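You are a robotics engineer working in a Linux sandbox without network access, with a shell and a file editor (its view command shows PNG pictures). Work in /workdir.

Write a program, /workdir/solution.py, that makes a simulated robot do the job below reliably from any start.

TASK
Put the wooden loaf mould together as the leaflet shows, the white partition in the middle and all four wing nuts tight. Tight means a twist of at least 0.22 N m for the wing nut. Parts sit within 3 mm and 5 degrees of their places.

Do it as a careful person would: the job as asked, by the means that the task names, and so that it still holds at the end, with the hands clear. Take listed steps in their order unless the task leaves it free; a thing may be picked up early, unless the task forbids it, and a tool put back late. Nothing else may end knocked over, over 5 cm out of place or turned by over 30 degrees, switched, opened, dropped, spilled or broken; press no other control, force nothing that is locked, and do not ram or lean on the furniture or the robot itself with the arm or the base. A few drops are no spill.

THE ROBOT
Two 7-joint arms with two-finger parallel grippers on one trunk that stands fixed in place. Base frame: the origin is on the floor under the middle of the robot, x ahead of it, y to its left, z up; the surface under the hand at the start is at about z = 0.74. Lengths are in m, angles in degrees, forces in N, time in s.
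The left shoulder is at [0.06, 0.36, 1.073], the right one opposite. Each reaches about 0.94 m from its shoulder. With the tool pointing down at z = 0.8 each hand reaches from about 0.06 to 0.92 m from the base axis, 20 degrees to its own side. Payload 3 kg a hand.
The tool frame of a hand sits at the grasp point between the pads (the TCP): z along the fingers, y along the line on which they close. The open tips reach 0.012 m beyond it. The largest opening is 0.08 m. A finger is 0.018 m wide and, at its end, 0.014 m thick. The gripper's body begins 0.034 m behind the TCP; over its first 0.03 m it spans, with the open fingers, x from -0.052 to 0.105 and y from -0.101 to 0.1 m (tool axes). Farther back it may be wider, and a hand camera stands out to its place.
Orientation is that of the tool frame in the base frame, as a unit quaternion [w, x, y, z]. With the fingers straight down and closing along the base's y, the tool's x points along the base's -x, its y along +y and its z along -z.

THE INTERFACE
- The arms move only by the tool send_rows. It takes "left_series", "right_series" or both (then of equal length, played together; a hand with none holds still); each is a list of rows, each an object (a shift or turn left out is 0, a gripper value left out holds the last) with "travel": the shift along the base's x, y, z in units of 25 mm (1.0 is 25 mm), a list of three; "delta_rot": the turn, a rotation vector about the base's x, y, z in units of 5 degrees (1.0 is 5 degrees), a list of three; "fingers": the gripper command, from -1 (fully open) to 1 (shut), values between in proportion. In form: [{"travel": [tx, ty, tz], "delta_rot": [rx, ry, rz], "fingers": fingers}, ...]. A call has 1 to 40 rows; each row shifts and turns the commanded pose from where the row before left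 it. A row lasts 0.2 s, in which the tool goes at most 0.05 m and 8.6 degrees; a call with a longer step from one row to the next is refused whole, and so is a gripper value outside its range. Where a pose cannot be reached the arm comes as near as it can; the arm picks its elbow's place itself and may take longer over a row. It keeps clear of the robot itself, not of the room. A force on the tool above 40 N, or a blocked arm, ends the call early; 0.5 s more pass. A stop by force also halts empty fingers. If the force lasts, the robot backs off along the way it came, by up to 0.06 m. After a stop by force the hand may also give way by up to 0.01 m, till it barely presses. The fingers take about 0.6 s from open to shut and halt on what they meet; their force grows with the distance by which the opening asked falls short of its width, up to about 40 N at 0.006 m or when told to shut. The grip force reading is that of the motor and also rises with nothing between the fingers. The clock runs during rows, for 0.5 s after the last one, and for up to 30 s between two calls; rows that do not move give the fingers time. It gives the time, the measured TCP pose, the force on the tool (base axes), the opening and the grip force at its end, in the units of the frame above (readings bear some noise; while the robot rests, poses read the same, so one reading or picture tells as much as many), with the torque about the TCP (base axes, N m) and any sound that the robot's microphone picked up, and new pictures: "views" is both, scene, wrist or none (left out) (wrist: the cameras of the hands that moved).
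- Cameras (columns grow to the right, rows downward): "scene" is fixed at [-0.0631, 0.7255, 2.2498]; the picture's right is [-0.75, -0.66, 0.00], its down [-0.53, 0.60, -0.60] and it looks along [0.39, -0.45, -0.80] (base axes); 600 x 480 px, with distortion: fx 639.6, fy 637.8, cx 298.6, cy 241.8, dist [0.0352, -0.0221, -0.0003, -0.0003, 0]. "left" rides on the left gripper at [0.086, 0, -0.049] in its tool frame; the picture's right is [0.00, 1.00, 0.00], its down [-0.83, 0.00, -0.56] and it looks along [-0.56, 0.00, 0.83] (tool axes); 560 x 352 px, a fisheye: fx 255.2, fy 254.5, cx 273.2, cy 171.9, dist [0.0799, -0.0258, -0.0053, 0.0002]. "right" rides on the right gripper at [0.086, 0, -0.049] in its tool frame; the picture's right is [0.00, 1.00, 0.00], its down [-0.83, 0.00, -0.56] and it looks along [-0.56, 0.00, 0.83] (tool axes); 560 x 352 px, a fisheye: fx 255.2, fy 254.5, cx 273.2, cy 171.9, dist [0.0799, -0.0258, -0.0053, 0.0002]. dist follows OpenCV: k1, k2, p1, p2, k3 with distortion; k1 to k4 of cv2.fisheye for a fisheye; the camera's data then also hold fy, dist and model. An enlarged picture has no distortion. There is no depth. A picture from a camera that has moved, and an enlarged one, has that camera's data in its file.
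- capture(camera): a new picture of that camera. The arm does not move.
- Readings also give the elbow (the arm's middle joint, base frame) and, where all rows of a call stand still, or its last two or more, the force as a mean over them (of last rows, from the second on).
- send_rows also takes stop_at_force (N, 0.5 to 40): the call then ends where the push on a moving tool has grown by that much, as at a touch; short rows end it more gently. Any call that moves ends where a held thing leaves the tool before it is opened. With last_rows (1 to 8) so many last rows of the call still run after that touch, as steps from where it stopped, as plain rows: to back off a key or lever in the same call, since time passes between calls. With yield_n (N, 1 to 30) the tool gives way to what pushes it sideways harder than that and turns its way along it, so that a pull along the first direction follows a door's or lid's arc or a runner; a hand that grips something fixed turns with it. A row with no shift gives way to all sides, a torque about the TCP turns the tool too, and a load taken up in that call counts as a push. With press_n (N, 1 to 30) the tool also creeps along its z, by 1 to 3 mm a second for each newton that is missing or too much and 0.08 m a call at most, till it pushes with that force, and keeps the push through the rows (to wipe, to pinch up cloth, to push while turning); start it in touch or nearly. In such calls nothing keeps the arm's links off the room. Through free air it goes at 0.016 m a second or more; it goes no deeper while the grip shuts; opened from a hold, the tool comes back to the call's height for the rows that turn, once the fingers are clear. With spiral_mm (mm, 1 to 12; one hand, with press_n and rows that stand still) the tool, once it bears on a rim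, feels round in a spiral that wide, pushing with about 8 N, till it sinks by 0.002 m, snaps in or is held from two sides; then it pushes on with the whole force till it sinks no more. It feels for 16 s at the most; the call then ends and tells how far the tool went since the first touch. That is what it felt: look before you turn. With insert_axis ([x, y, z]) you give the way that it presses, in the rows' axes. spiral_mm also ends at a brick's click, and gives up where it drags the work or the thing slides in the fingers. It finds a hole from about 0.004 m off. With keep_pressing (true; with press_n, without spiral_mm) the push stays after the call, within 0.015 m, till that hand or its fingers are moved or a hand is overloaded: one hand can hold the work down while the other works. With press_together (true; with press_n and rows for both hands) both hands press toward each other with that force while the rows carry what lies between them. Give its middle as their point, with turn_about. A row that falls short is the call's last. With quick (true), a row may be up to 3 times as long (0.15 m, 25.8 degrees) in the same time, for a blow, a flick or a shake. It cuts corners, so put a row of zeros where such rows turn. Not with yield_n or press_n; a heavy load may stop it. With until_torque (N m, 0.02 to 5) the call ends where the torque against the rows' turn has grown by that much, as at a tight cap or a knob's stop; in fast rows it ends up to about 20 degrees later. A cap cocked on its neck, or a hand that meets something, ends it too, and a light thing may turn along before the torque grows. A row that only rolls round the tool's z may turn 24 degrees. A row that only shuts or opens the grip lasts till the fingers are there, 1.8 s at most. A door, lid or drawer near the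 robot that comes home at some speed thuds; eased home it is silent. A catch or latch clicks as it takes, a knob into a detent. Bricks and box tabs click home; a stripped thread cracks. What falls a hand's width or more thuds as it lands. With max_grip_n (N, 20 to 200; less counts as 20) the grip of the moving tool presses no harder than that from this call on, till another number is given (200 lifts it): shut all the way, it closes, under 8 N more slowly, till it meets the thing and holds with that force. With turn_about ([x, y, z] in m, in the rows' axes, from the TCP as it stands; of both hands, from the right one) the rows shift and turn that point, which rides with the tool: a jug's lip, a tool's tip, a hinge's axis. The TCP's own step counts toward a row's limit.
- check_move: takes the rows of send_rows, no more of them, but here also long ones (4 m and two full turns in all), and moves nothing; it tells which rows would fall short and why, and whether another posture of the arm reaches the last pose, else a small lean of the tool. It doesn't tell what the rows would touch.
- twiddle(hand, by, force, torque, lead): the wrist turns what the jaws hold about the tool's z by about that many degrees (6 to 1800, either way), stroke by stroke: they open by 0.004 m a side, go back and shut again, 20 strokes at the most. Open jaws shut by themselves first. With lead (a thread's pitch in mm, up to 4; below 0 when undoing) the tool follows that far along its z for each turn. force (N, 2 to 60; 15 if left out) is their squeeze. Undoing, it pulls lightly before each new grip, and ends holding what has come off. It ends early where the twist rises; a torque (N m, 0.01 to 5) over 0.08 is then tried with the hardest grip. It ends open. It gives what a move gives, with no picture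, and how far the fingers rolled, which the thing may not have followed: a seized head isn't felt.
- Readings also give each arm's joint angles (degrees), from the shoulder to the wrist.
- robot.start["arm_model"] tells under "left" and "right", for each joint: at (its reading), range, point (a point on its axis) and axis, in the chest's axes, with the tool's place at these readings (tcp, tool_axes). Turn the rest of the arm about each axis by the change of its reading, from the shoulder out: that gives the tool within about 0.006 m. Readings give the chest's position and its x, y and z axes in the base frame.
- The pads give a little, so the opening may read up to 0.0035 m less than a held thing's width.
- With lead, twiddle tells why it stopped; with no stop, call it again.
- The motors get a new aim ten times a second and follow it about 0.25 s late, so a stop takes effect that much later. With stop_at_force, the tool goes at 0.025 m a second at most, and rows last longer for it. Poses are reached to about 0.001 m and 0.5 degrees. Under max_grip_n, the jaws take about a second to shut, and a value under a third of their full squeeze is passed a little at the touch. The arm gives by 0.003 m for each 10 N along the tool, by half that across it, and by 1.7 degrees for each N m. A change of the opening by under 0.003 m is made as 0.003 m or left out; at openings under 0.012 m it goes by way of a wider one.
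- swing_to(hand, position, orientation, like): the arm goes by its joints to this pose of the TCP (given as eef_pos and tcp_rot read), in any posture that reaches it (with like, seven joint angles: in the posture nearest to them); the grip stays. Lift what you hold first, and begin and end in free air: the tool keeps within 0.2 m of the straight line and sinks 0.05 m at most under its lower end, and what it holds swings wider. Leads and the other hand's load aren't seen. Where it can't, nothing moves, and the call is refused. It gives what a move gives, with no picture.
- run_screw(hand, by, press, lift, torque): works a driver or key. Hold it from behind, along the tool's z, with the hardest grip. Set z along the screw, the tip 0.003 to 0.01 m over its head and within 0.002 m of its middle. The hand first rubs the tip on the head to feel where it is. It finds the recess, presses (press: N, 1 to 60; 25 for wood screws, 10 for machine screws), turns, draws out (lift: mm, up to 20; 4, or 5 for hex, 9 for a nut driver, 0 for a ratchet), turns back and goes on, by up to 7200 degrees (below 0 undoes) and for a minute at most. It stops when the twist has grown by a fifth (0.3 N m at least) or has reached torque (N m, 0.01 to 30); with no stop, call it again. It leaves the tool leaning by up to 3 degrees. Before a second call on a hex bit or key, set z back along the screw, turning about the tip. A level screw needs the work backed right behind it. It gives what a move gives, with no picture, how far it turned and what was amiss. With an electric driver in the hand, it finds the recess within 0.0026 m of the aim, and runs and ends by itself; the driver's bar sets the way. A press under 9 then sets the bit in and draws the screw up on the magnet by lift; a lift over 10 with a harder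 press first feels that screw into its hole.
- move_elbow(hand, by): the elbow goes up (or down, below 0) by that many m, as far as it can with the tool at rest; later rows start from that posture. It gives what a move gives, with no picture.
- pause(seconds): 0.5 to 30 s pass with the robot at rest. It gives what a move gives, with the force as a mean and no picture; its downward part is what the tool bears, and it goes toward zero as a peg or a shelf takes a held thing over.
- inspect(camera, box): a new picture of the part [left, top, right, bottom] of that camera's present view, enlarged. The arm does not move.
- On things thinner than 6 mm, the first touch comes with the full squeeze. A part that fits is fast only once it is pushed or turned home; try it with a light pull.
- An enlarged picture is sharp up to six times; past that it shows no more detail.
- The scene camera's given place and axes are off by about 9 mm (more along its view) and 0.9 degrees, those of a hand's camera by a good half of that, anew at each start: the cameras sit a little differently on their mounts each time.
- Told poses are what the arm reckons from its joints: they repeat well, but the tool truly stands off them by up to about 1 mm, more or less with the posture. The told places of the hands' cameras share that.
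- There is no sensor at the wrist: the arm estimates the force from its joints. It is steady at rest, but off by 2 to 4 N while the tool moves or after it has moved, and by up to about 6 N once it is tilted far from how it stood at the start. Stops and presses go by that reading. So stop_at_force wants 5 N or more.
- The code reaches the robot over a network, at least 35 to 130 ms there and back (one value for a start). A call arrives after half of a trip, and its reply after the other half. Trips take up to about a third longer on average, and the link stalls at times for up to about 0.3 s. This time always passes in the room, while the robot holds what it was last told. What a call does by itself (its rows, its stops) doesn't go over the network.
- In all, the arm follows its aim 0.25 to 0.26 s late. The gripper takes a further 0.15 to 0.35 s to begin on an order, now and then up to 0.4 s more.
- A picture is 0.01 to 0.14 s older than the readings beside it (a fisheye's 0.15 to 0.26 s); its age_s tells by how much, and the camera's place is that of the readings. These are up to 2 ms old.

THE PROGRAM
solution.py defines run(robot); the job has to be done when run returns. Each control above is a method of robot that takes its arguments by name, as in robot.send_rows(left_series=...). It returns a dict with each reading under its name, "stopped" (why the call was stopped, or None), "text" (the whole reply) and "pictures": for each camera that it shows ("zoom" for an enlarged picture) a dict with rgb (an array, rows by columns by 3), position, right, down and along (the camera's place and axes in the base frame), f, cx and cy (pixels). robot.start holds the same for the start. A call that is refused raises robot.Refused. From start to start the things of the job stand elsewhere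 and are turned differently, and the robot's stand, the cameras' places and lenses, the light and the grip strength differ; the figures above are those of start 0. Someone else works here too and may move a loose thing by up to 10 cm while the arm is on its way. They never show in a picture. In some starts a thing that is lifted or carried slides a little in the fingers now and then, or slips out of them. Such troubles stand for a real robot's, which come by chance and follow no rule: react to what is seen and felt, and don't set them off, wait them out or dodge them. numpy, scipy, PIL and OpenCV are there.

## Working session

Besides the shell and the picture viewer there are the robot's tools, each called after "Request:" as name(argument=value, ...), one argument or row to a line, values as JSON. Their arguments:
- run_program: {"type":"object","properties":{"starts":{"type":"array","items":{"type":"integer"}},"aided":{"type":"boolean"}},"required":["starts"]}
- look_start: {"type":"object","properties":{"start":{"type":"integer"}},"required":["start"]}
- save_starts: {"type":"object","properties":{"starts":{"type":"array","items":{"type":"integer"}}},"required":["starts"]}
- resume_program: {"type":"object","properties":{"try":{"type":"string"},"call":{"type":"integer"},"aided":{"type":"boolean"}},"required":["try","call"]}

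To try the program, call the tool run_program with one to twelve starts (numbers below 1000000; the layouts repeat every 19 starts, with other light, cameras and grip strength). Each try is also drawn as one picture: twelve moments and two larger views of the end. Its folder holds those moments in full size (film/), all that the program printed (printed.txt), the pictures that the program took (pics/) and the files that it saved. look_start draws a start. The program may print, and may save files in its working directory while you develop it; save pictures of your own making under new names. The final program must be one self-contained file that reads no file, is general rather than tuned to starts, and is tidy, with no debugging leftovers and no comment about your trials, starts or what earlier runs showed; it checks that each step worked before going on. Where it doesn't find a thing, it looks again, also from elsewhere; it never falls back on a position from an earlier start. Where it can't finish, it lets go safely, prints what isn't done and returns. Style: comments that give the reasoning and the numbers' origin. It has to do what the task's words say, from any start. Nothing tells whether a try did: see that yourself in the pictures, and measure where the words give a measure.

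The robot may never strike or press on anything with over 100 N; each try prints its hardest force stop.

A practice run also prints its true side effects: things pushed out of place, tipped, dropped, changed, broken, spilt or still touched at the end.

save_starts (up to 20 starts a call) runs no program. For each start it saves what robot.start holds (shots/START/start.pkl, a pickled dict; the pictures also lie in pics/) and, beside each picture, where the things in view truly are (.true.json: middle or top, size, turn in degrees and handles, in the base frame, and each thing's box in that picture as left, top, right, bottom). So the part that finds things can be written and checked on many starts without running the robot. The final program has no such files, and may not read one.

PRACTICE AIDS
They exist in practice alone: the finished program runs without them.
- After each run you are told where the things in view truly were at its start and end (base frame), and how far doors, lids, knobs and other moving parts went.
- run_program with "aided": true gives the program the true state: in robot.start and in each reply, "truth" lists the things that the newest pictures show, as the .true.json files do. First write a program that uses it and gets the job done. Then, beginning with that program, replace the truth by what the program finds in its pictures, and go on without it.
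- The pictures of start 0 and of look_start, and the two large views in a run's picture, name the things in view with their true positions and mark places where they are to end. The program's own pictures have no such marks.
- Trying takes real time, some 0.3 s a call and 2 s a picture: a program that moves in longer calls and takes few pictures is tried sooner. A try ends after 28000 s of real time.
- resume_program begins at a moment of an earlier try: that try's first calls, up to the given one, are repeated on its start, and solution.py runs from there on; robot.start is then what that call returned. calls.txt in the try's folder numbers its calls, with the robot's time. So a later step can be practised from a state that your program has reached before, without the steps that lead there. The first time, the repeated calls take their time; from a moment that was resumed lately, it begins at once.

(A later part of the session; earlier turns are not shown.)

```bash
cd /workdir; cat src/15_cal.py src/16_nutfind.py src/17_find.py src/18_things.py
```

```text
def feature_pairs(views):
    """Features matched between views: both views' numbers and both rays."""
    sift = cv2.SIFT_create(contrastThreshold=0.015, enable_precise_upscale=True)
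    found = []
    for view in views:
        keys, looks = sift.detectAndCompute(cv2.cvtColor(view.rgb, cv2.COLOR_RGB2GRAY), None)
        found.append((view.bearing(np.array([k.pt for k in keys])), looks))
    pairs = []
    for i, (rays_i, looks_i) in enumerate(found):
        for j, (rays_j, looks_j) in enumerate(found[:i]):
            for best, second in cv2.BFMatcher().knnMatch(looks_i, looks_j, k=2):
                a, b = rays_i[best.queryIdx], rays_j[best.trainIdx]
                if best.distance < 0.78 * second.distance and a @ b < 0.9999:  # else it rides with the hand
                    pairs.append([i, j, *a, *b])
    pairs = np.array(pairs)
    return pairs[:, 0].astype(int), pairs[:, 1].astype(int), pairs[:, 2:5], pairs[:, 5:8]


def cross_rays(views, pairs):
    """For each pair of rays: the angle by which they miss, their meeting point and its least range."""
    i, j, a, b = pairs
    places, axes = np.array([v.p for v in views]), np.array([v.R for v in views])
    a, b = np.einsum('nij,nj->ni', axes[i], a), np.einsum('nij,nj->ni', axes[j], b)
    base, normal = places[j] - places[i], np.cross(a, b)
    square = (normal ** 2).sum(1) + 1e-12
    range_a, range_b = [(np.cross(base, ray) * normal).sum(1) / square for ray in (b, a)]
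    miss = (base * normal).sum(1) / np.sqrt(square) / np.hypot(range_a, range_b)
    return miss, places[i] + a * range_a[:, None], np.minimum(range_a, range_b)


def pad_shape(opening):
    """Where each black pad borders on its white finger, and its far edge; in the tool frame."""
    shape = Shape(0.001)
    for s in (-1, 1):
        for a, b in (((9.0, 9.43, 8.5), (9.0, 9.43, -6.33)), ((9.0, 8.03, -6.33), (-7.68, 8.03, -6.33)),
                     ((-7.68, 2, -6.33), (-7.68, 7, -6.33))):
            shape.edge(*((np.array(end) / 1000 + opening / 2 * Y) * [1, s, 1] for end in (a, b)), X)
    return shape


def pad_shift(pads, views):
    """The shift (tool axes, within 6 mm) at which the pads' edges part black from white best."""
    points, tangents = pads.marks[:, 0], pads.marks[:, 1]
    outward = np.where(np.abs(tangents[:, 1:2]) > 0.9, -X, np.sign(points[:, 1:2]) * Y) * 0.0006
    shifts = np.mgrid[-6:6.1:0.6, -6:6.1:0.6, -6:6.1:0.6].reshape(3, -1).T / 1000
    contrast = 0
    for view in views:
        seen = view.inside(view.tool(points))
        white, black = (sample(view.tones(1.6)[0][..., 1], view.project(view.tool(
            (points + s * outward)[seen] + shifts[:, None]))) for s in (1, -1))
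        contrast = contrast + np.minimum(white - black, 0.6).sum(1)
    return shifts[contrast.argmax()]


def calibrate(views, pad_views):
    """The mount's error (shift, turn; camera axes), and the points that the views have in common.

    Matched rays have to meet, which tells the turn well; the pads, 0.1 m off, then tell the shift.
    """
    pairs = feature_pairs(views)
    miss, points, near = cross_rays([v.correct(np.zeros(6)) for v in views], pairs)
    keep = (np.abs(miss) < 0.06) & (near > 0.12) & (near < 0.9) & (points[:, 2] < 1.03)
    pairs = [part[keep] for part in pairs]
    tool, pads, sightings = pad_views[0].tool, pad_shape(pad_views[0].opening), []

    def misses(fix):
        for view in views + pad_views:
            view.correct(fix)
        return np.r_[cross_rays(views, pairs)[0], 8 * edge_misses(sightings, tool) if sightings else []]

    fix = np.zeros(6)
    for scale, reach in ((0.015, 0), (0.004, 0), (0.001, 0), (0.003, 0.001), (0.001, 0.0004)):
        if reach and not sightings:
            fix[:3] -= MOUNT.T @ pad_shift(pads, pad_views)
            misses(fix)
        if reach:
            sightings = edge_sightings(pads, tool, pad_views, reach, fingers=False)
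        fix = least_squares(misses, fix, loss='cauchy', f_scale=scale, x_scale=[1e-3] * 3 + [3e-3] * 3).x
        misses(fix)
    miss, points, _ = cross_rays(views, pairs)
    if (np.abs(miss) < 0.002).sum() < 60 or not sightings or np.median(np.abs(edge_misses(sightings, tool))) > 0.0002:
        raise Trouble('the hand camera could not be calibrated')
    return fix, points[np.abs(miss) < 0.002]


def edge_layers(view, plane, half, cell, near=None, fine=3):
    """Edges of the picture laid onto a plane (x, y within half of its origin), in 12 layers by direction.

    Each cell tells the strongest such edge within about one cell of it, from 0 to 1.
    """
    xs, ys = ((np.arange((2 * n + 1) * fine) - (2 * n + 1) * fine // 2) * cell / fine for n in half)
    points = plane(np.stack([*np.meshgrid(xs, ys), np.zeros((len(ys), len(xs)))], -1))
    coarse = cell / fine * view.f[0] / (near or np.linalg.norm(plane.p - view.p))  # px of the picture a step
    tones = cv2.GaussianBlur(sample(view.tones(0.6 * coarse)[0], view.project(points)), (0, 0), 0.7)
    gx, gy = (cv2.Sobel(tones, cv2.CV_32F, *d, scale=max(1, 0.7 / coarse) / 8) for d in ((1, 0), (0, 1)))
    c, s = (gx * gx - gy * gy).sum(2), (2 * gx * gy).sum(2)
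    power = np.hypot(c, s) + 1e-9
    strength = power / (power + 0.035 ** 2)
    layers = []
    for a in np.arange(12) * np.pi / 6:
        layer = strength * np.maximum((c * np.float32(np.cos(a)) + s * np.float32(np.sin(a))) / power, 0) ** 4
        layer = cv2.blur(cv2.dilate(layer, np.ones((fine, fine))), (fine, fine))
        layers.append(layer[fine // 2::fine, fine // 2::fine])
    return np.array(layers)


def layer_of(tangents):
    """The layer that holds edges with these tangents (x, y)."""
    return np.round(np.arctan2(tangents[..., 0], -tangents[..., 1]) * 12 / np.pi).astype(int) % 12


class NutLooks:
    """How a nut looks from all sides, to find its pose without a guess at how it lies."""
    def __init__(self):
        k = np.arange(400) + 0.5  # evenly over the sphere, 10 degrees apart
        z, a = 1 - k / 200, k * np.pi * (1 + 5 ** 0.5)
        self.sides = np.stack([np.sqrt(1 - z * z) * np.cos(a), np.sqrt(1 - z * z) * np.sin(a), z], 1)
        looks = [np.array(NUT.seen_from(NUT_MIDDLE + 0.2 * side)) for side in self.sides]
        looks = np.array([look[:, np.linspace(0, look.shape[1] - 1, 56).astype(int)] for look in looks])
        self.points, self.tangents = looks[:, 0] - NUT_MIDDLE, looks[:, 1]
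        # A half turn about its axis changes nothing, so half of the sides may face up.
        self.turns = np.array([turn(Z, yaw) @ facing(0 * Z, side).R.T for side in self.sides if side[1] > 0
                               for yaw in range(0, 360, 12)])

    def search(self, views, guess):
        """The best poses of a nut whose middle is within 18 mm of the guess, and 7.5 mm of its height."""
        n, m = 22, 23  # cells of 1 mm for that shift, seen aslant, and for the nut itself
        places = np.mgrid[-18:19, -18:19, -7.5:8:2.5].reshape(3, -1).T / 1000 + guess
        total = np.zeros((len(self.turns), len(places)), np.float32)
        for view in views:
            plane = facing(places.mean(0), view.p)
            layers = edge_layers(view, plane, (n + m, n + m), 0.001)
            layers = (255 * np.clip(layers - 0.5 * layers.mean(0), 0, 1)).astype(np.uint8)  # clutter counts less
            windows = np.lib.stride_tricks.sliding_window_view(layers, (2 * n + 1, 2 * n + 1), (1, 2)).copy()
            R = plane.R.T @ self.turns
            side = (R[:, 2] @ self.sides.T).argmax(1)
            at = np.round(self.points[side] @ R.transpose(0, 2, 1) / 0.001).astype(int) + m
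            layer = layer_of(self.tangents[side] @ R.transpose(0, 2, 1))
            scores = np.zeros((len(R), 2 * n + 1, 2 * n + 1), np.uint16)
            for i in range(at.shape[1]):
                scores += windows[layer[:, i], at[:, i, 1], at[:, i, 0]]
            shift = np.clip(np.round(plane.inv()(places) / 0.001).astype(int) + n, 0, 2 * n)
            total += scores[:, shift[:, 1], shift[:, 0]]
        best, where = total.max(1) / (255 * 56 * len(views)), total.argmax(1)
        found = []
        for i in np.argsort(-best)[:150]:
            R = self.turns[i]
            if all(angle(R[:, 2], p.R[:, 2]) > 18 or abs(R[:, 0] @ p.R[:, 0]) < 0.95 for p in found):
                found.append(Pose(places[where[i]] - R @ NUT_MIDDLE, R))
        return found[:6]


def fit_nut(guesses, views, slack, others=(), axes=np.eye(3)):
    """The best fit of a nut from these guesses: its pose and the share of its edges found in place.

    Its edges lie so close together that a fit may catch on the wrong ones, so the best is shaken and fitted again.
    """
    fits = [fit(NUT, guess, views, (0.002, 0.0012, 0.0008, 0.0006), slack, others, axes)[:2] for guess in guesses]
    best = max(fits, key=lambda f: f[1])
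    log('   find', sorted([round(f[1], 2) for f in fits])[-4:])
    for shake in np.random.default_rng(0).normal(size=(40, 6)) * np.r_[[0.0007] * 3, np.radians([4] * 3)]:
        middle = nudged(best[0] @ Pose(NUT_MIDDLE), shake)
        best = max(best, fit(NUT, middle @ Pose(-NUT_MIDDLE), views, (0.0012, 0.0008, 0.0006, 0.0006), slack, others, axes)[:2],
                   key=lambda f: f[1])
    return best
class EdgeMap:
    """The edges that the views agree on at one height; those of other heights smear out."""
    PAD = 68  # cells; a board's corners lie 64 from its middle

    def __init__(self, views, height, middle, half, others=(), cell=0.003):
        n = (np.array(half) / cell).astype(int)
        self.cell, corner = cell, np.array(middle[:2]) - n * cell
        self.places = np.stack([*np.meshgrid(*(np.arange(2 * k + 1) * cell + c for k, c in zip(n, corner))),
                                np.full(2 * n[::-1] + 1, height)], -1)
        total = np.zeros((12, *self.places.shape[:2]), np.float32)
        count = np.full(self.places.shape[:2], 0.7)  # a cell that only one view sees counts for less
        for view in views:
            depth, under = view.p[2] - height, (view.p[:2] - corner) / cell
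            low, high = (np.clip(under + s * 1.4 * depth / cell, 0, 2 * n).astype(int) for s in (-1, 1))
            k = (high - low) // 2
            if k.min() < 6:
                continue
            part = np.s_[low[1]:low[1] + 2 * k[1] + 1, low[0]:low[0] + 2 * k[0] + 1]
            points = self.places[part][::3, ::3]
            steep = unit(view.p - points)[..., 2] > 0.55
            seen = in_the_open(view, points.reshape(-1, 3), others).reshape(steep.shape) & steep
            seen = cv2.resize(np.float32(seen), tuple(int(v) for v in 2 * k + 1))
            total[:, part[0], part[1]] += seen * edge_layers(view, Pose(self.places[part][k[1], k[0]]), k, cell, depth)
            count[part] += seen
        self.height, self.layers = height, np.float32(total / count)
        clear = 255 * np.clip(self.layers - 0.5 * self.layers.mean(0), 0, 1)  # clutter counts less
        self.padded = np.pad(clear.astype(np.uint8), ((0, 0), (self.PAD, self.PAD), (self.PAD, self.PAD)))

    def tangles(self, count):
        """Places of nut size with edges in all directions, each with its score."""
        layers = np.sort([cv2.GaussianBlur(layer, (0, 0), 0.007 / self.cell) for layer in self.layers], 0)
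        score = layers[:6].mean(0)
        return [(self.places[at], score[at]) for at in peaks(score, int(0.018 / self.cell), count)]

    def rectangles(self, half, count, foot):
        """The best poses of a thing whose top has these half sizes and whose foot is at that height."""
        marks = []
        for i, along in enumerate((X, Y)):
            for t in np.linspace(-1, 1, 2 * int(half[i] / 0.012) + 5)[1:-1]:
                marks += [(t * half[i] * along + s * half[1 - i] * (X + Y - along), along) for s in (-1, 1)]
        points, tangents = np.array(marks).transpose(1, 0, 2)
        return [pose.moved(foot * Z) for _, pose in scan([self], points, tangents, count, 180)]


def scan(maps, points, tangents, count, sweep):
    """The best shifts and yaws for these edges, each looked up in the map nearest to its height; with scores."""
    cell, (h, w) = maps[0].cell, maps[0].layers.shape[1:]
    nearest = [min(maps, key=lambda one: abs(one.height - z)).padded for z in points[:, 2]]
    best, turned = np.zeros((h, w), np.uint16), np.zeros((h, w))
    for yaw in np.arange(0, sweep, np.degrees(cell / np.abs(points[:, :2]).max())):
        R, score = turn(Z, yaw), np.zeros((h, w), np.uint16)
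        cells = np.round(points @ R.T / cell).astype(int) + EdgeMap.PAD
        for layers, (i, j, _), k in zip(nearest, cells, layer_of(tangents @ R.T)):
            score += layers[k, j:j + h, i:i + w]
        turned[score > best] = yaw
        best = np.maximum(best, score)
    return [(best[at] / len(points), flat(*maps[0].places[at][:2], 0, turned[at])) for at in peaks(best, 5, count)]


def peaks(image, radius, count):
    """The highest cells that top all others within the radius."""
    image = np.float32(image) + np.linspace(0, 1e-3, image.size, dtype=np.float32).reshape(image.shape)
    rows, columns = np.nonzero(image == cv2.dilate(image, np.ones((2 * radius + 1,) * 2, np.uint8)))
    order = np.argsort(-image[rows, columns])[:count]
    return list(zip(rows[order], columns[order]))


class Thing:
    """Something on the table, as last seen. Once it is part of the mould, seat is its pose on the base."""
    def __init__(self, name, shape, pose, support=1.0):
        self.name, self.shape, self.pose, self.support, self.seat = name, shape, pose, support, None

    @property
    def body(self):
        return self.shape.body.at(self.pose)

    @property
    def outline(self):
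        """The edges to look for in a side or wall."""
        return self.shape if tilt(self.pose) < 10 else WHOLE[self.shape]


def screens(things, but=None):
    return [(thing.shape, thing.pose) for thing in things if thing is not but and thing.shape is not NUT]


def both_ways(poses):
    return [pose.turned(Z, flip) for pose in poses for flip in (0, 180)]


def best_matches(name, shapes, guesses, views, count, others):
    """Up to count things of these shapes, fitted from the guessed poses, that keep clear of each other."""
    found = [Thing(name, shape, *fit(shape, guess, views, (0.006, 0.003, 0.0015), (0.01, 0.01, 0.004, 1, 1, 4),
                                     screens(others))[:2]) for shape in shapes for guess in guesses]
    chosen = []
    for thing in sorted(found, key=lambda t: -t.support):
        if thing.support > 0.43 and all(thing.body.gap(other.body) > -0.004 for other in chosen + others):
            chosen.append(thing)
    return chosen[:count]


def resting(shape, R, floor):
    """The pose of a side or wall in this attitude, with its middle above the origin and its lowest edge on the floor."""
    return Pose((floor + np.abs(R[2]) @ shape.body.half[0]) * Z - R @ MIDDLE, R)


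def flipped(pose, axis):
    """A side or wall turned over about one of its own axes."""
    return pose @ Pose(MIDDLE, turn(axis, 180)) @ Pose(-MIDDLE)


def fallen_guesses(shape, maps, others):
    """Poses in which a side or wall seems to be: flat or upright on some floor, or with one edge or end raised."""
    half, lying = shape.body.half[0], turn(X, 90)
    outline = Shape(half[0] / 8)
    outline.box(MIDDLE - half, MIDDLE + half)
    ends = np.degrees(np.arcsin(np.minimum(np.arange(0.009, min(2 * half[0] + 0.005, 0.14), 0.009) / (2 * half[0]), 1)))
    stances = [resting(shape, R, floor) for R in (lying, np.eye(3)) for floor in (TABLE, BOARD, BASE_TOP, SIDE_TOP)]
    stances += [resting(shape, R, floor) for floor in (0.744, BASE_TOP)
                for R in [turn(X, a) for a in (10, 22, 35, 46, 56, 65, 74, 82)]
                + [turn(Y, a) @ R for a in ends for R in (lying, np.eye(3))]]
    found = []
    for stance in stances:
        points, tangents = outline.seen_from(stance.inv()(9 * Z))
        found += [(score, place @ stance) for score, place in scan(maps, stance(points), tangents @ stance.R.T, 8, 360)]
    taken = bulk(others)
    found = [pose for _, pose in sorted(found, key=lambda f: -f[0]) if shape.body.at(pose).gap(taken) > -0.008]
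    return found[:30]


def best_fallen(name, shape, guesses, views, others):
    """The side or wall that fits best, however it lies; a list of one or none."""
    if shape is SIDE:  # the outline doesn't tell where the grooves are
        guesses = guesses + [flipped(guess, X) for guess in guesses]
    taken, centred = bulk(others) + Boxes([(0, -1, 0), (2, 1, TABLE)]), Shape(1)
    centred.add(WHOLE[shape], Pose(-MIDDLE))

    def tried(middle):
        middle, support, count = fit(centred, middle, views, (0.006, 0.004, 0.003, 0.002, 0.0015),
                                     (0.01, 0.01, 0.01, 10, 10, 10), screens(others))
        log('      fallen', middle.p, middle.R[2].round(2), support, count)
        return support * (count > 60 and shape.body.at(middle @ Pose(-MIDDLE)).gap(taken) > -0.007), middle

    fits = [tried(guess @ Pose(MIDDLE)) for guess in guesses]
    # A fit may catch on some of the edges only, above all on the long ones; so the best are shaken and fitted again.
    spread = np.r_[0.2 * shape.body.half[0, 0], 0.004, 0.004, np.radians([8, 3, 3])]
    for i, shake in enumerate(np.random.default_rng(0).normal(size=(30, 6)) * spread):
        fits.sort(key=lambda f: -f[0])
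        fits.append(tried(fits[i % 3][1] @ nudged(Pose(), shake)))
    support, middle = max(fits, key=lambda f: f[0])
    return [Thing(name, shape, middle @ Pose(-MIDDLE), support)] if support > 0.43 else []


def way_up(part, before, came_from):
    """A fallen part's pose, with its top where it most likely was. It hardly turns about the upright as it
    falls, and it topples the way that it was carried."""
    poses = [part.pose, flipped(part.pose, Y)]
    poses += [flipped(pose, X) for pose in poses if part.shape is WALL]
    carried = unit(part.pose(MIDDLE) - came_from)
    return max((pose for pose in poses if tilt(pose) < 115),
               key=lambda pose: np.trace(before.R.T @ pose.R) + 0.5 * pose.R[:, 2] @ carried)


def brightness(wall, views, others):
    """The median grey value of a wall's faces and top."""
    marks = [((x, s * WALL_HALF[1], z), s * Y) for x in (-0.03, 0, 0.03) for z in (0.03, 0.05) for s in (-1, 1)]
    points, normals = np.array(marks + [((x, 0, HEIGHT), Z) for x in (-0.03, 0, 0.03)]).transpose(1, 0, 2)
    points, normals, greys = wall.pose(points), normals @ wall.pose.R.T, []
    for view in views:
        seen = in_the_open(view, points, screens(others, wall)) & ((unit(view.p - points) * normals).sum(1) > 0.3)
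        greys += list(sample(view.rgb, view.project(points))[seen].mean(1))
    return np.median(greys)


def find_leaflet(points):
    """The leaflet as a slab through the points that stand higher than any part; a list of one or none."""
    high = points[(points[:, 2] > 0.77) & (np.abs(points[:, 1]) < 0.5) & (points[:, 0] < 1.15)]
    top = high[high[:, 2] > 0.85]
    if len(top) < 8:
        return []
    best = np.zeros(len(high), bool)
    for a, b, c in top[np.random.default_rng(0).integers(len(top), size=(300, 3))]:
        near = np.abs((high - a) @ unit(np.cross(b - a, c - a) + 1e-9)) < 0.004
        best = max(best, near, key=np.sum)
    sheet = high[best]
    normal = np.linalg.svd(sheet - sheet.mean(0), full_matrices=False)[2][2]
    normal *= np.sign(normal[2])
    across = unit(np.cross(Z, normal))
    frame = Pose(sheet.mean(0), np.array([across, np.cross(normal, across), normal]).T)
    wide = np.sort(frame.inv()(sheet)[:, 0])
    low, high = (np.array([TABLE, 1.01]) - frame.p[2]) / frame.R[2, 1]
    # The sheet is 0.42 m wide, so it can't reach farther than that from either end of its print.
    left, right = min(wide[-2] - 0.42, wide[1]), max(wide[1] + 0.42, wide[-2])
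    return [Thing('leaflet', Shape(1, [(left, low, -0.1), (right, high, 0.003)]), frame)]
```

```bash
cd /workdir; cat src/20_kin.py src/30_arm.py
```

```text
class Chain:
    """An arm's kinematics from robot.start['arm_model'], in the base frame."""
    REST = np.radians([0, -10, 0, 130, 0, 58, 0])  # elbow up, as the arms start

    def __init__(self, model, chest):
        self.at = np.radians(model['at'])
        short = np.outer([7, 7, 7, 2, 7, 7, 7], [1, -1])  # of the stops; near things need the elbow's whole fold
        self.low, self.high = np.radians(model['range'] + short).T
        self.point = np.array(model['point']) + chest
        self.axis = unit(np.array(model['axis']))
        self.K = np.array([np.cross(np.eye(3), a) for a in self.axis])
        self.KK = self.K @ self.K
        u, _, vt = np.linalg.svd(np.array(model['tool_axes']).T)
        self.tool = Pose(np.array(model['tcp']) + chest, u @ vt)
        self.clockwise = np.sign(self.axis[6] @ self.tool.R[:, 2])  # the last joint's way, seen along the fingers

    def fk(self, q):
        """The tool's pose, and each joint's point and axis."""
        d = (q - self.at)[:, None, None]
        turns = np.eye(3) + np.sin(d) * self.K + (1 - np.cos(d)) * self.KK
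        R, t = np.eye(3), np.zeros(3)
        points, axes = np.empty((7, 3)), np.empty((7, 3))
        for i in range(7):
            points[i], axes[i] = R @ self.point[i] + t, R @ self.axis[i]
            R = R @ turns[i]
            t = points[i] - R @ self.point[i]
        return Pose(t, R) @ self.tool, points, axes

    def forearm(self, q):
        joints = self.fk(q)[1]
        return rod(joints[3], joints[5], 0.06) + rod(joints[5], joints[6], 0.05)

    def ik(self, q, goal, rest=None, steps=40):
        """Joints near q for this pose, with the elbow drawn toward rest if given; or None."""
        q = np.array(q, float)
        for i in range(steps):
            tool, points, axes = self.fk(q)
            e = np.concatenate([goal.p - tool.p, 0.3 * cv2.Rodrigues(goal.R @ tool.R.T)[0].ravel()])
            J = np.concatenate([np.cross(axes, tool.p - points).T, 0.3 * axes.T])
            inv = J.T @ np.linalg.inv(J @ J.T + 2e-4 * np.eye(6))
            dq = inv @ e
            if rest is not None and i < steps - 15:
                pull = 0.3 * (rest - q) * [1, 1, 1, 1, 1, 1, 0]
                dq += pull - inv @ (J @ pull)
            elif np.abs(e).max() < 2e-4:
                return q
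            q = np.clip(q + dq / max(1, np.abs(dq).max() / 0.4), self.low, self.high)
        return None

    def strain(self, q):
        """How awkward a posture is: far from rest, near a stop, or nearly stretched."""
        near = np.maximum(0.25 - np.minimum(q - self.low, self.high - q), 0)
        return np.linalg.norm((q - self.REST)[:6]) + 4 * near.sum()

    def postures(self, goal):
        """Elbow-up postures that reach the pose, the easiest first."""
        found = []
        for roll in (-45, -150, 60):
            q = self.ik(np.r_[self.REST[:6], np.radians(roll)], goal, self.REST)
            if q is not None and all(np.abs(q - other).max() > 0.5 for other in found):
                found.append(q)
        return sorted(found, key=self.strain)




NEAREST, FARTHEST = 0.35, 0.785  # how far from its shoulder a hand works with ease, fingers down


class Arm:
    """One arm with its gripper and camera."""
    def __init__(self, bench, name):
        self.bench, self.robot, self.name = bench, bench.robot, name
        start = self.robot.start
        self.chain = Chain(start['arm_model'][name], np.array(start['chest position']))
        self.sign = 1 if name == 'left' else -1
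        self.fix = np.zeros(6)  # the camera mount's error
        self.load, self.hold = None, None  # what it carries, and that thing's pose in the tool frame
        self.aim, self.parked = self.pose, False

    def read(self, what):
        return np.array(self.bench.state[f'{self.name}_{what}'], float)

    @property
    def pose(self):
        w, x, y, z = self.read('tcp_rot')
        return Pose(self.read('eef_pos'), Rot.from_quat([x, y, z, w]).as_matrix())

    @property
    def q(self):
        return np.radians(self.read('joint angles'))

    @property
    def opening(self):
        return float(self.read('opening'))

    def stretch(self, point):
        """How far out from the shoulder a point lies; with the fingers straight down 0.805 m is the limit."""
        return np.linalg.norm((point - self.chain.point[0])[:2])

    def outward(self, point):
        return unit((point - self.chain.point[0]) * [1, 1, 0])

    def call(self, control, **arguments):
        """Work a control of the robot; gives why it was cut short, or None."""
        self.bench.state = getattr(self.robot, control)(**arguments)
        stopped = self.bench.state['stopped']
        if stopped:
            self.aim = self.pose
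        if self.load and (self.opening < 0.003 or 'left the tool' in (stopped or '')):
            lost, self.load = self.load, None
            lost.pose = self.pose @ self.hold
            raise Lost(f'the {lost.name} slipped out of the fingers')
        return stopped

    def send(self, rows, **options):
        for i in range(0, len(rows), 40):
            stopped = self.call('send_rows', **{self.name + '_series': rows[i:i + 40]}, **options)
            if stopped:
                return stopped
            for one in rows[i:i + 40]:
                self.aim = nudged(self.aim, np.r_[np.multiply(one['travel'], 0.025), np.radians(one['delta_rot']) * 5])
            # The tool lands up to 0.7 mm off the commanded pose, so a reading corrects our account only in part.
            way, swing = self.aim.gap(self.pose)
            self.aim = self.pose if way > 0.003 or swing > 1.5 else self.aim.toward(self.pose, 0.25)
        return None

    def line(self, *goals, step=0.03, spin=8.0, still=1, **options):
        """Straight moves through these poses, at most step (m) and spin (degrees) a row."""
        rows, here = [], self.aim
        for goal in goals:
            way, swing = goal.p - here.p, rotvec(goal.R @ here.R.T)
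            rolls = not way.any() and np.linalg.norm(np.cross(swing, here.R[:, 2])) < 1e-6
            n = max(np.linalg.norm(way) / step, np.linalg.norm(swing) / (23 if rolls else spin))
            n = int(max(1, np.ceil(n - 1e-6)))
            rows += [row(way / n, swing / n)] * n
            here = goal
        return self.send(rows + [row()] * still, **options)

    def shift(self, by, **options):
        return self.line(self.aim.moved(by), **options)

    def roll_rows(self, degrees, pace=23):
        """Rows that roll clockwise about the tool's own z, which may go 24 degrees a row."""
        n = int(max(1, np.ceil(abs(degrees) / pace)))
        return [row(spin=self.aim.R[:, 2] * degrees / n)] * n

    def fingers(self, opening, **options):
        return self.send([row(opening=opening)], **options)

    def swing(self, goal, q):
        x, y, z, w = Rot.from_matrix(goal.R).as_quat().tolist()
        if self.call('swing_to', hand=self.name, position=goal.p.tolist(), orientation=[w, x, y, z],
                     like=np.degrees(q).tolist()):
            raise Trouble('the arm was stopped on its way')
        self.aim = goal

    def body(self, pose, opening=None, q=None):
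        """The hand with its load at this pose, and the forearm too if the joints are given."""
        body = HAND + Boxes(*finger_corners(self.opening if opening is None else opening))
        body = (body + self.load.shape.body.at(self.hold) if self.load else body).at(pose)
        return body if q is None else body + self.chain.forearm(q)

    def posture(self, pose, room, start=None):
        """A posture at the start (0.07 m above, if not given) from which the hand can come to this pose; or None."""
        for q in self.chain.postures(start or pose.moved(0.07 * Z)):
            low = self.chain.ik(q, pose)
            if low is not None and self.chain.forearm(low).gap(room) > 0:
                return q
        return None

    def corners(self, end, q, room):
        """Poses above a way's end that can be reached from it in a line: (level, cost, pose, joints)."""
        need, found = min(0.018, self.body(end).gap(room) - 0.001), []
        for height in (0, 0.87, 0.92, 0.97, 1.03, 1.1):
            for out in (0, 0.05, -0.06, -0.14):
                pose = end.moved(out * self.outward(end.p) + max(height - end.p[2], 0) * Z)
                joints = self.chain.ik(q, pose)
                if joints is not None and all(self.body(end.toward(pose, t)).gap(room) >= need
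                                              for t in (0.2, 0.4, 0.6, 0.8, 1)):
                    found.append((height, pose.p[2] + abs(out), pose, joints))
        return found

    def route(self, goal, q):
        """Poses that lead to the goal clear of everything: up, across and down, as low as may be; or None.

        Across, the tool goes as the joints would, so that none meets a stop. The last joint's share
        is rolled apart, before or after, or else the arm would spread it over its elbow.
        """
        room = self.bench.room(self)
        ups, downs = self.corners(self.aim, self.q, room), self.corners(goal, q, room)
        pairs = [(up[1] + down[1], up[2:], down[2:]) for up in ups for down in downs if up[0] == down[0]]
        for _, (a, qa), (b, qb) in sorted(pairs, key=lambda pair: pair[0]):
            roll = np.degrees(qb[6] - qa[6]) * self.chain.clockwise
            n = int(max(1, a.gap(b)[0] / 0.035, np.abs(qb - qa)[:6].max() / 0.12)) + 1
            rolls = np.linspace(0, roll, int(abs(roll) / (14 if self.load else 22)) + 2)
            needs = [min(0.018, self.body(end).gap(room) - 0.001) for end in (a, b)]
            for early in (True, False):
                joints = [np.r_[q6, (qb if early else qa)[6]] for q6 in np.linspace(qa[:6], qb[:6], n + 1)[1:-1]]
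                across = [self.chain.fk(q7)[0] for q7 in joints]
                first = [a.turned(a.R[:, 2], d) for d in rolls[1:]] if early else []
                last = [] if early else [b.turned(b.R[:, 2], d - roll) for d in rolls[:-1]]
                poses, joints = first + across + last, [None] * len(first) + joints + [None] * len(last)
                if all(self.body(pose, q=q7).gap(room) >= np.interp(t, [0, 0.2, 0.8, 1], [needs[0], 0.018, 0.018, needs[1]])
                       for pose, q7, t in zip(poses, joints, np.linspace(0, 1, len(poses) + 2)[1:])):
                    # It rests a row at each corner, which the arm would cut otherwise.
                    return [a] * (1 + (a.p != self.aim.p).any()) + poses + [b] * (1 + (b.p != goal.p).any()) + [goal]
        return None

    def detour(self, goal, q):
        """Go round things by the joints: a tree of clear ways grows from either end toward random postures."""
        room, chain, dice = self.bench.room(self), self.chain, np.random.default_rng(0)

        def gap(joints):
            pose, points, _ = chain.fk(joints)
            ahead = pose.p[0] > 0.28 and pose.p[2] < 1.3 and points[3, 2] > 1  # of the trunk, with the elbow up
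            return self.body(pose, q=joints).gap(room) if ahead else -1

        ends = [(end, gap(end) - 0.002) for end in (self.q, q)]

        def toward(a, b):
            """The farthest posture on the straight way that keeps 15 mm clear, or less near an end that has less."""
            for joints in np.linspace(a, b, int(np.abs(b - a).max() / 0.025) + 2)[1:]:
                if gap(joints) < min(0.015, *(least + 0.03 * np.abs(joints - end).max() for end, least in ends)):
                    return a
                a = joints
            return b

        trees, aim = [[[self.q]], [[q]]], q
        for _ in range(400):
            for tree in trees:
                path = min(tree, key=lambda path: np.linalg.norm(path[-1] - aim))
                tree.append(path + [toward(path[-1], aim)])
            if all(tree[-1][-1] is aim for tree in trees):
                break
            aim = np.clip(q + dice.uniform() * (self.q - q) + dice.normal(size=7) * 0.4, chain.low, chain.high)
        else:
            raise Trouble('there is no clear way for the hand')
        a, *path = trees[0][-1] + trees[1][-1][::-1]
        log('   detour', len(trees[0]), len(path))
        while path:
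            skip = max([0] + [i for i, b in enumerate(path) if toward(a, b) is b])
            for joints in np.linspace(a, path[skip], int(np.abs(path[skip] - a).max() / 0.7) + 2)[1:]:
                self.swing(goal if np.allclose(joints, q) else chain.fk(joints)[0], joints)
                log('      leg', self.pose.p, np.degrees(self.q - joints).round(), self.bench.state['t'])
            a, path = path[skip], path[skip + 1:]

    def travel(self, goal, q=None):
        """Go through free air to a pose well clear of things."""
        self.bench.make_way(self)
        if q is None:
            postures = self.chain.postures(goal)
            if not postures:
                raise Trouble('a pose is out of reach')
            q = min(postures, key=lambda p: self.chain.strain(p) + 0.1 * abs(p[6] - self.q[6]))
        poses = self.route(goal, q)
        if poses and self.line(*poses, step=0.045, spin=8.5, still=2):
            raise Trouble('the hand was stopped on its way')
        sunk = self.chain.fk(q)[1][3, 2] - self.read('elbow')[2]
        log('   travel', 't', self.bench.state['t'], goal.p, 'top %.2f' % max(p.p[2] for p in poses or [goal]), 'off %.1f %.1f' % (self.pose.gap(goal)[0] * 1000, self.pose.gap(goal)[1]), 'elbow %.2f sunk %.2f q7 %.0f' % (np.linalg.norm(self.read('elbow') - self.chain.fk(q)[1][3]), sunk, np.degrees(self.q - q)[6]))
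        way, swing = self.pose.gap(goal)
        if way > 0.005 or swing > 2.5:  # there was no simple way, or the arm has picked another posture and met a stop
            self.detour(goal, q)
        elif sunk > 0.04:
            self.call('move_elbow', hand=self.name, by=float(sunk))
            log('   elbow %.2f q7 %.0f' % (np.linalg.norm(self.read('elbow') - self.chain.fk(q)[1][3]), np.degrees(self.q - q)[6]), self.bench.state['t'], self.pose.gap(goal))
            self.aim = self.pose

    def view(self, pic):
        return View(pic, self.fix, self.pose.p, self.opening)

    def rest(self):
        """Let the arm come to rest and the pictures, up to 0.26 s old, catch up with it."""
        self.call('pause', seconds=0.5)

    def look(self):
        self.rest()
        return self.view(self.robot.capture(camera=self.name)['pictures'][self.name])

    def zoom(self, points):
        """An enlarged picture round these points; a box of 58 px is the sharp six times."""
        right, down, along = (self.pose.R @ MOUNT).T
        eye = self.view(dict(self.robot.start['pictures'][self.name], right=right, down=down, along=along))
        uv = eye.project(points)
        half = np.clip(np.ptp(uv, axis=0).max(), 58, eye.h - 2) / 2
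        mid = np.clip((uv.min(0) + uv.max(0)) / 2, half, np.array([eye.w, eye.h]) - half)
        box = [int(v) for v in (*(mid - half), *(mid + half))]
        return self.view(self.robot.inspect(camera=self.name, box=box)['pictures']['zoom'])


def row(shift=(0, 0, 0), spin=(0, 0, 0), opening=None):
    """One row of send_rows from a shift (m), a turn (degrees) and an opening (m)."""
    made = {'travel': [float(v) / 0.025 for v in shift], 'delta_rot': [float(v) / 5 for v in spin]}
    if opening is not None:
        made['fingers'] = float(np.clip(1 - opening / 0.04, -1, 1))
    return made


def camera_at(place, yaw, lean):
    """The tool pose that puts the hand camera at this place."""
    axes = hand_axes(yaw, lean)
    return Pose(np.array(place) - axes @ CAMERA, axes)


def cube(middle, half):
    return middle + half * np.array([[i, j, k] for i in (-1, 1) for j in (-1, 1) for k in (-1, 1)])
```

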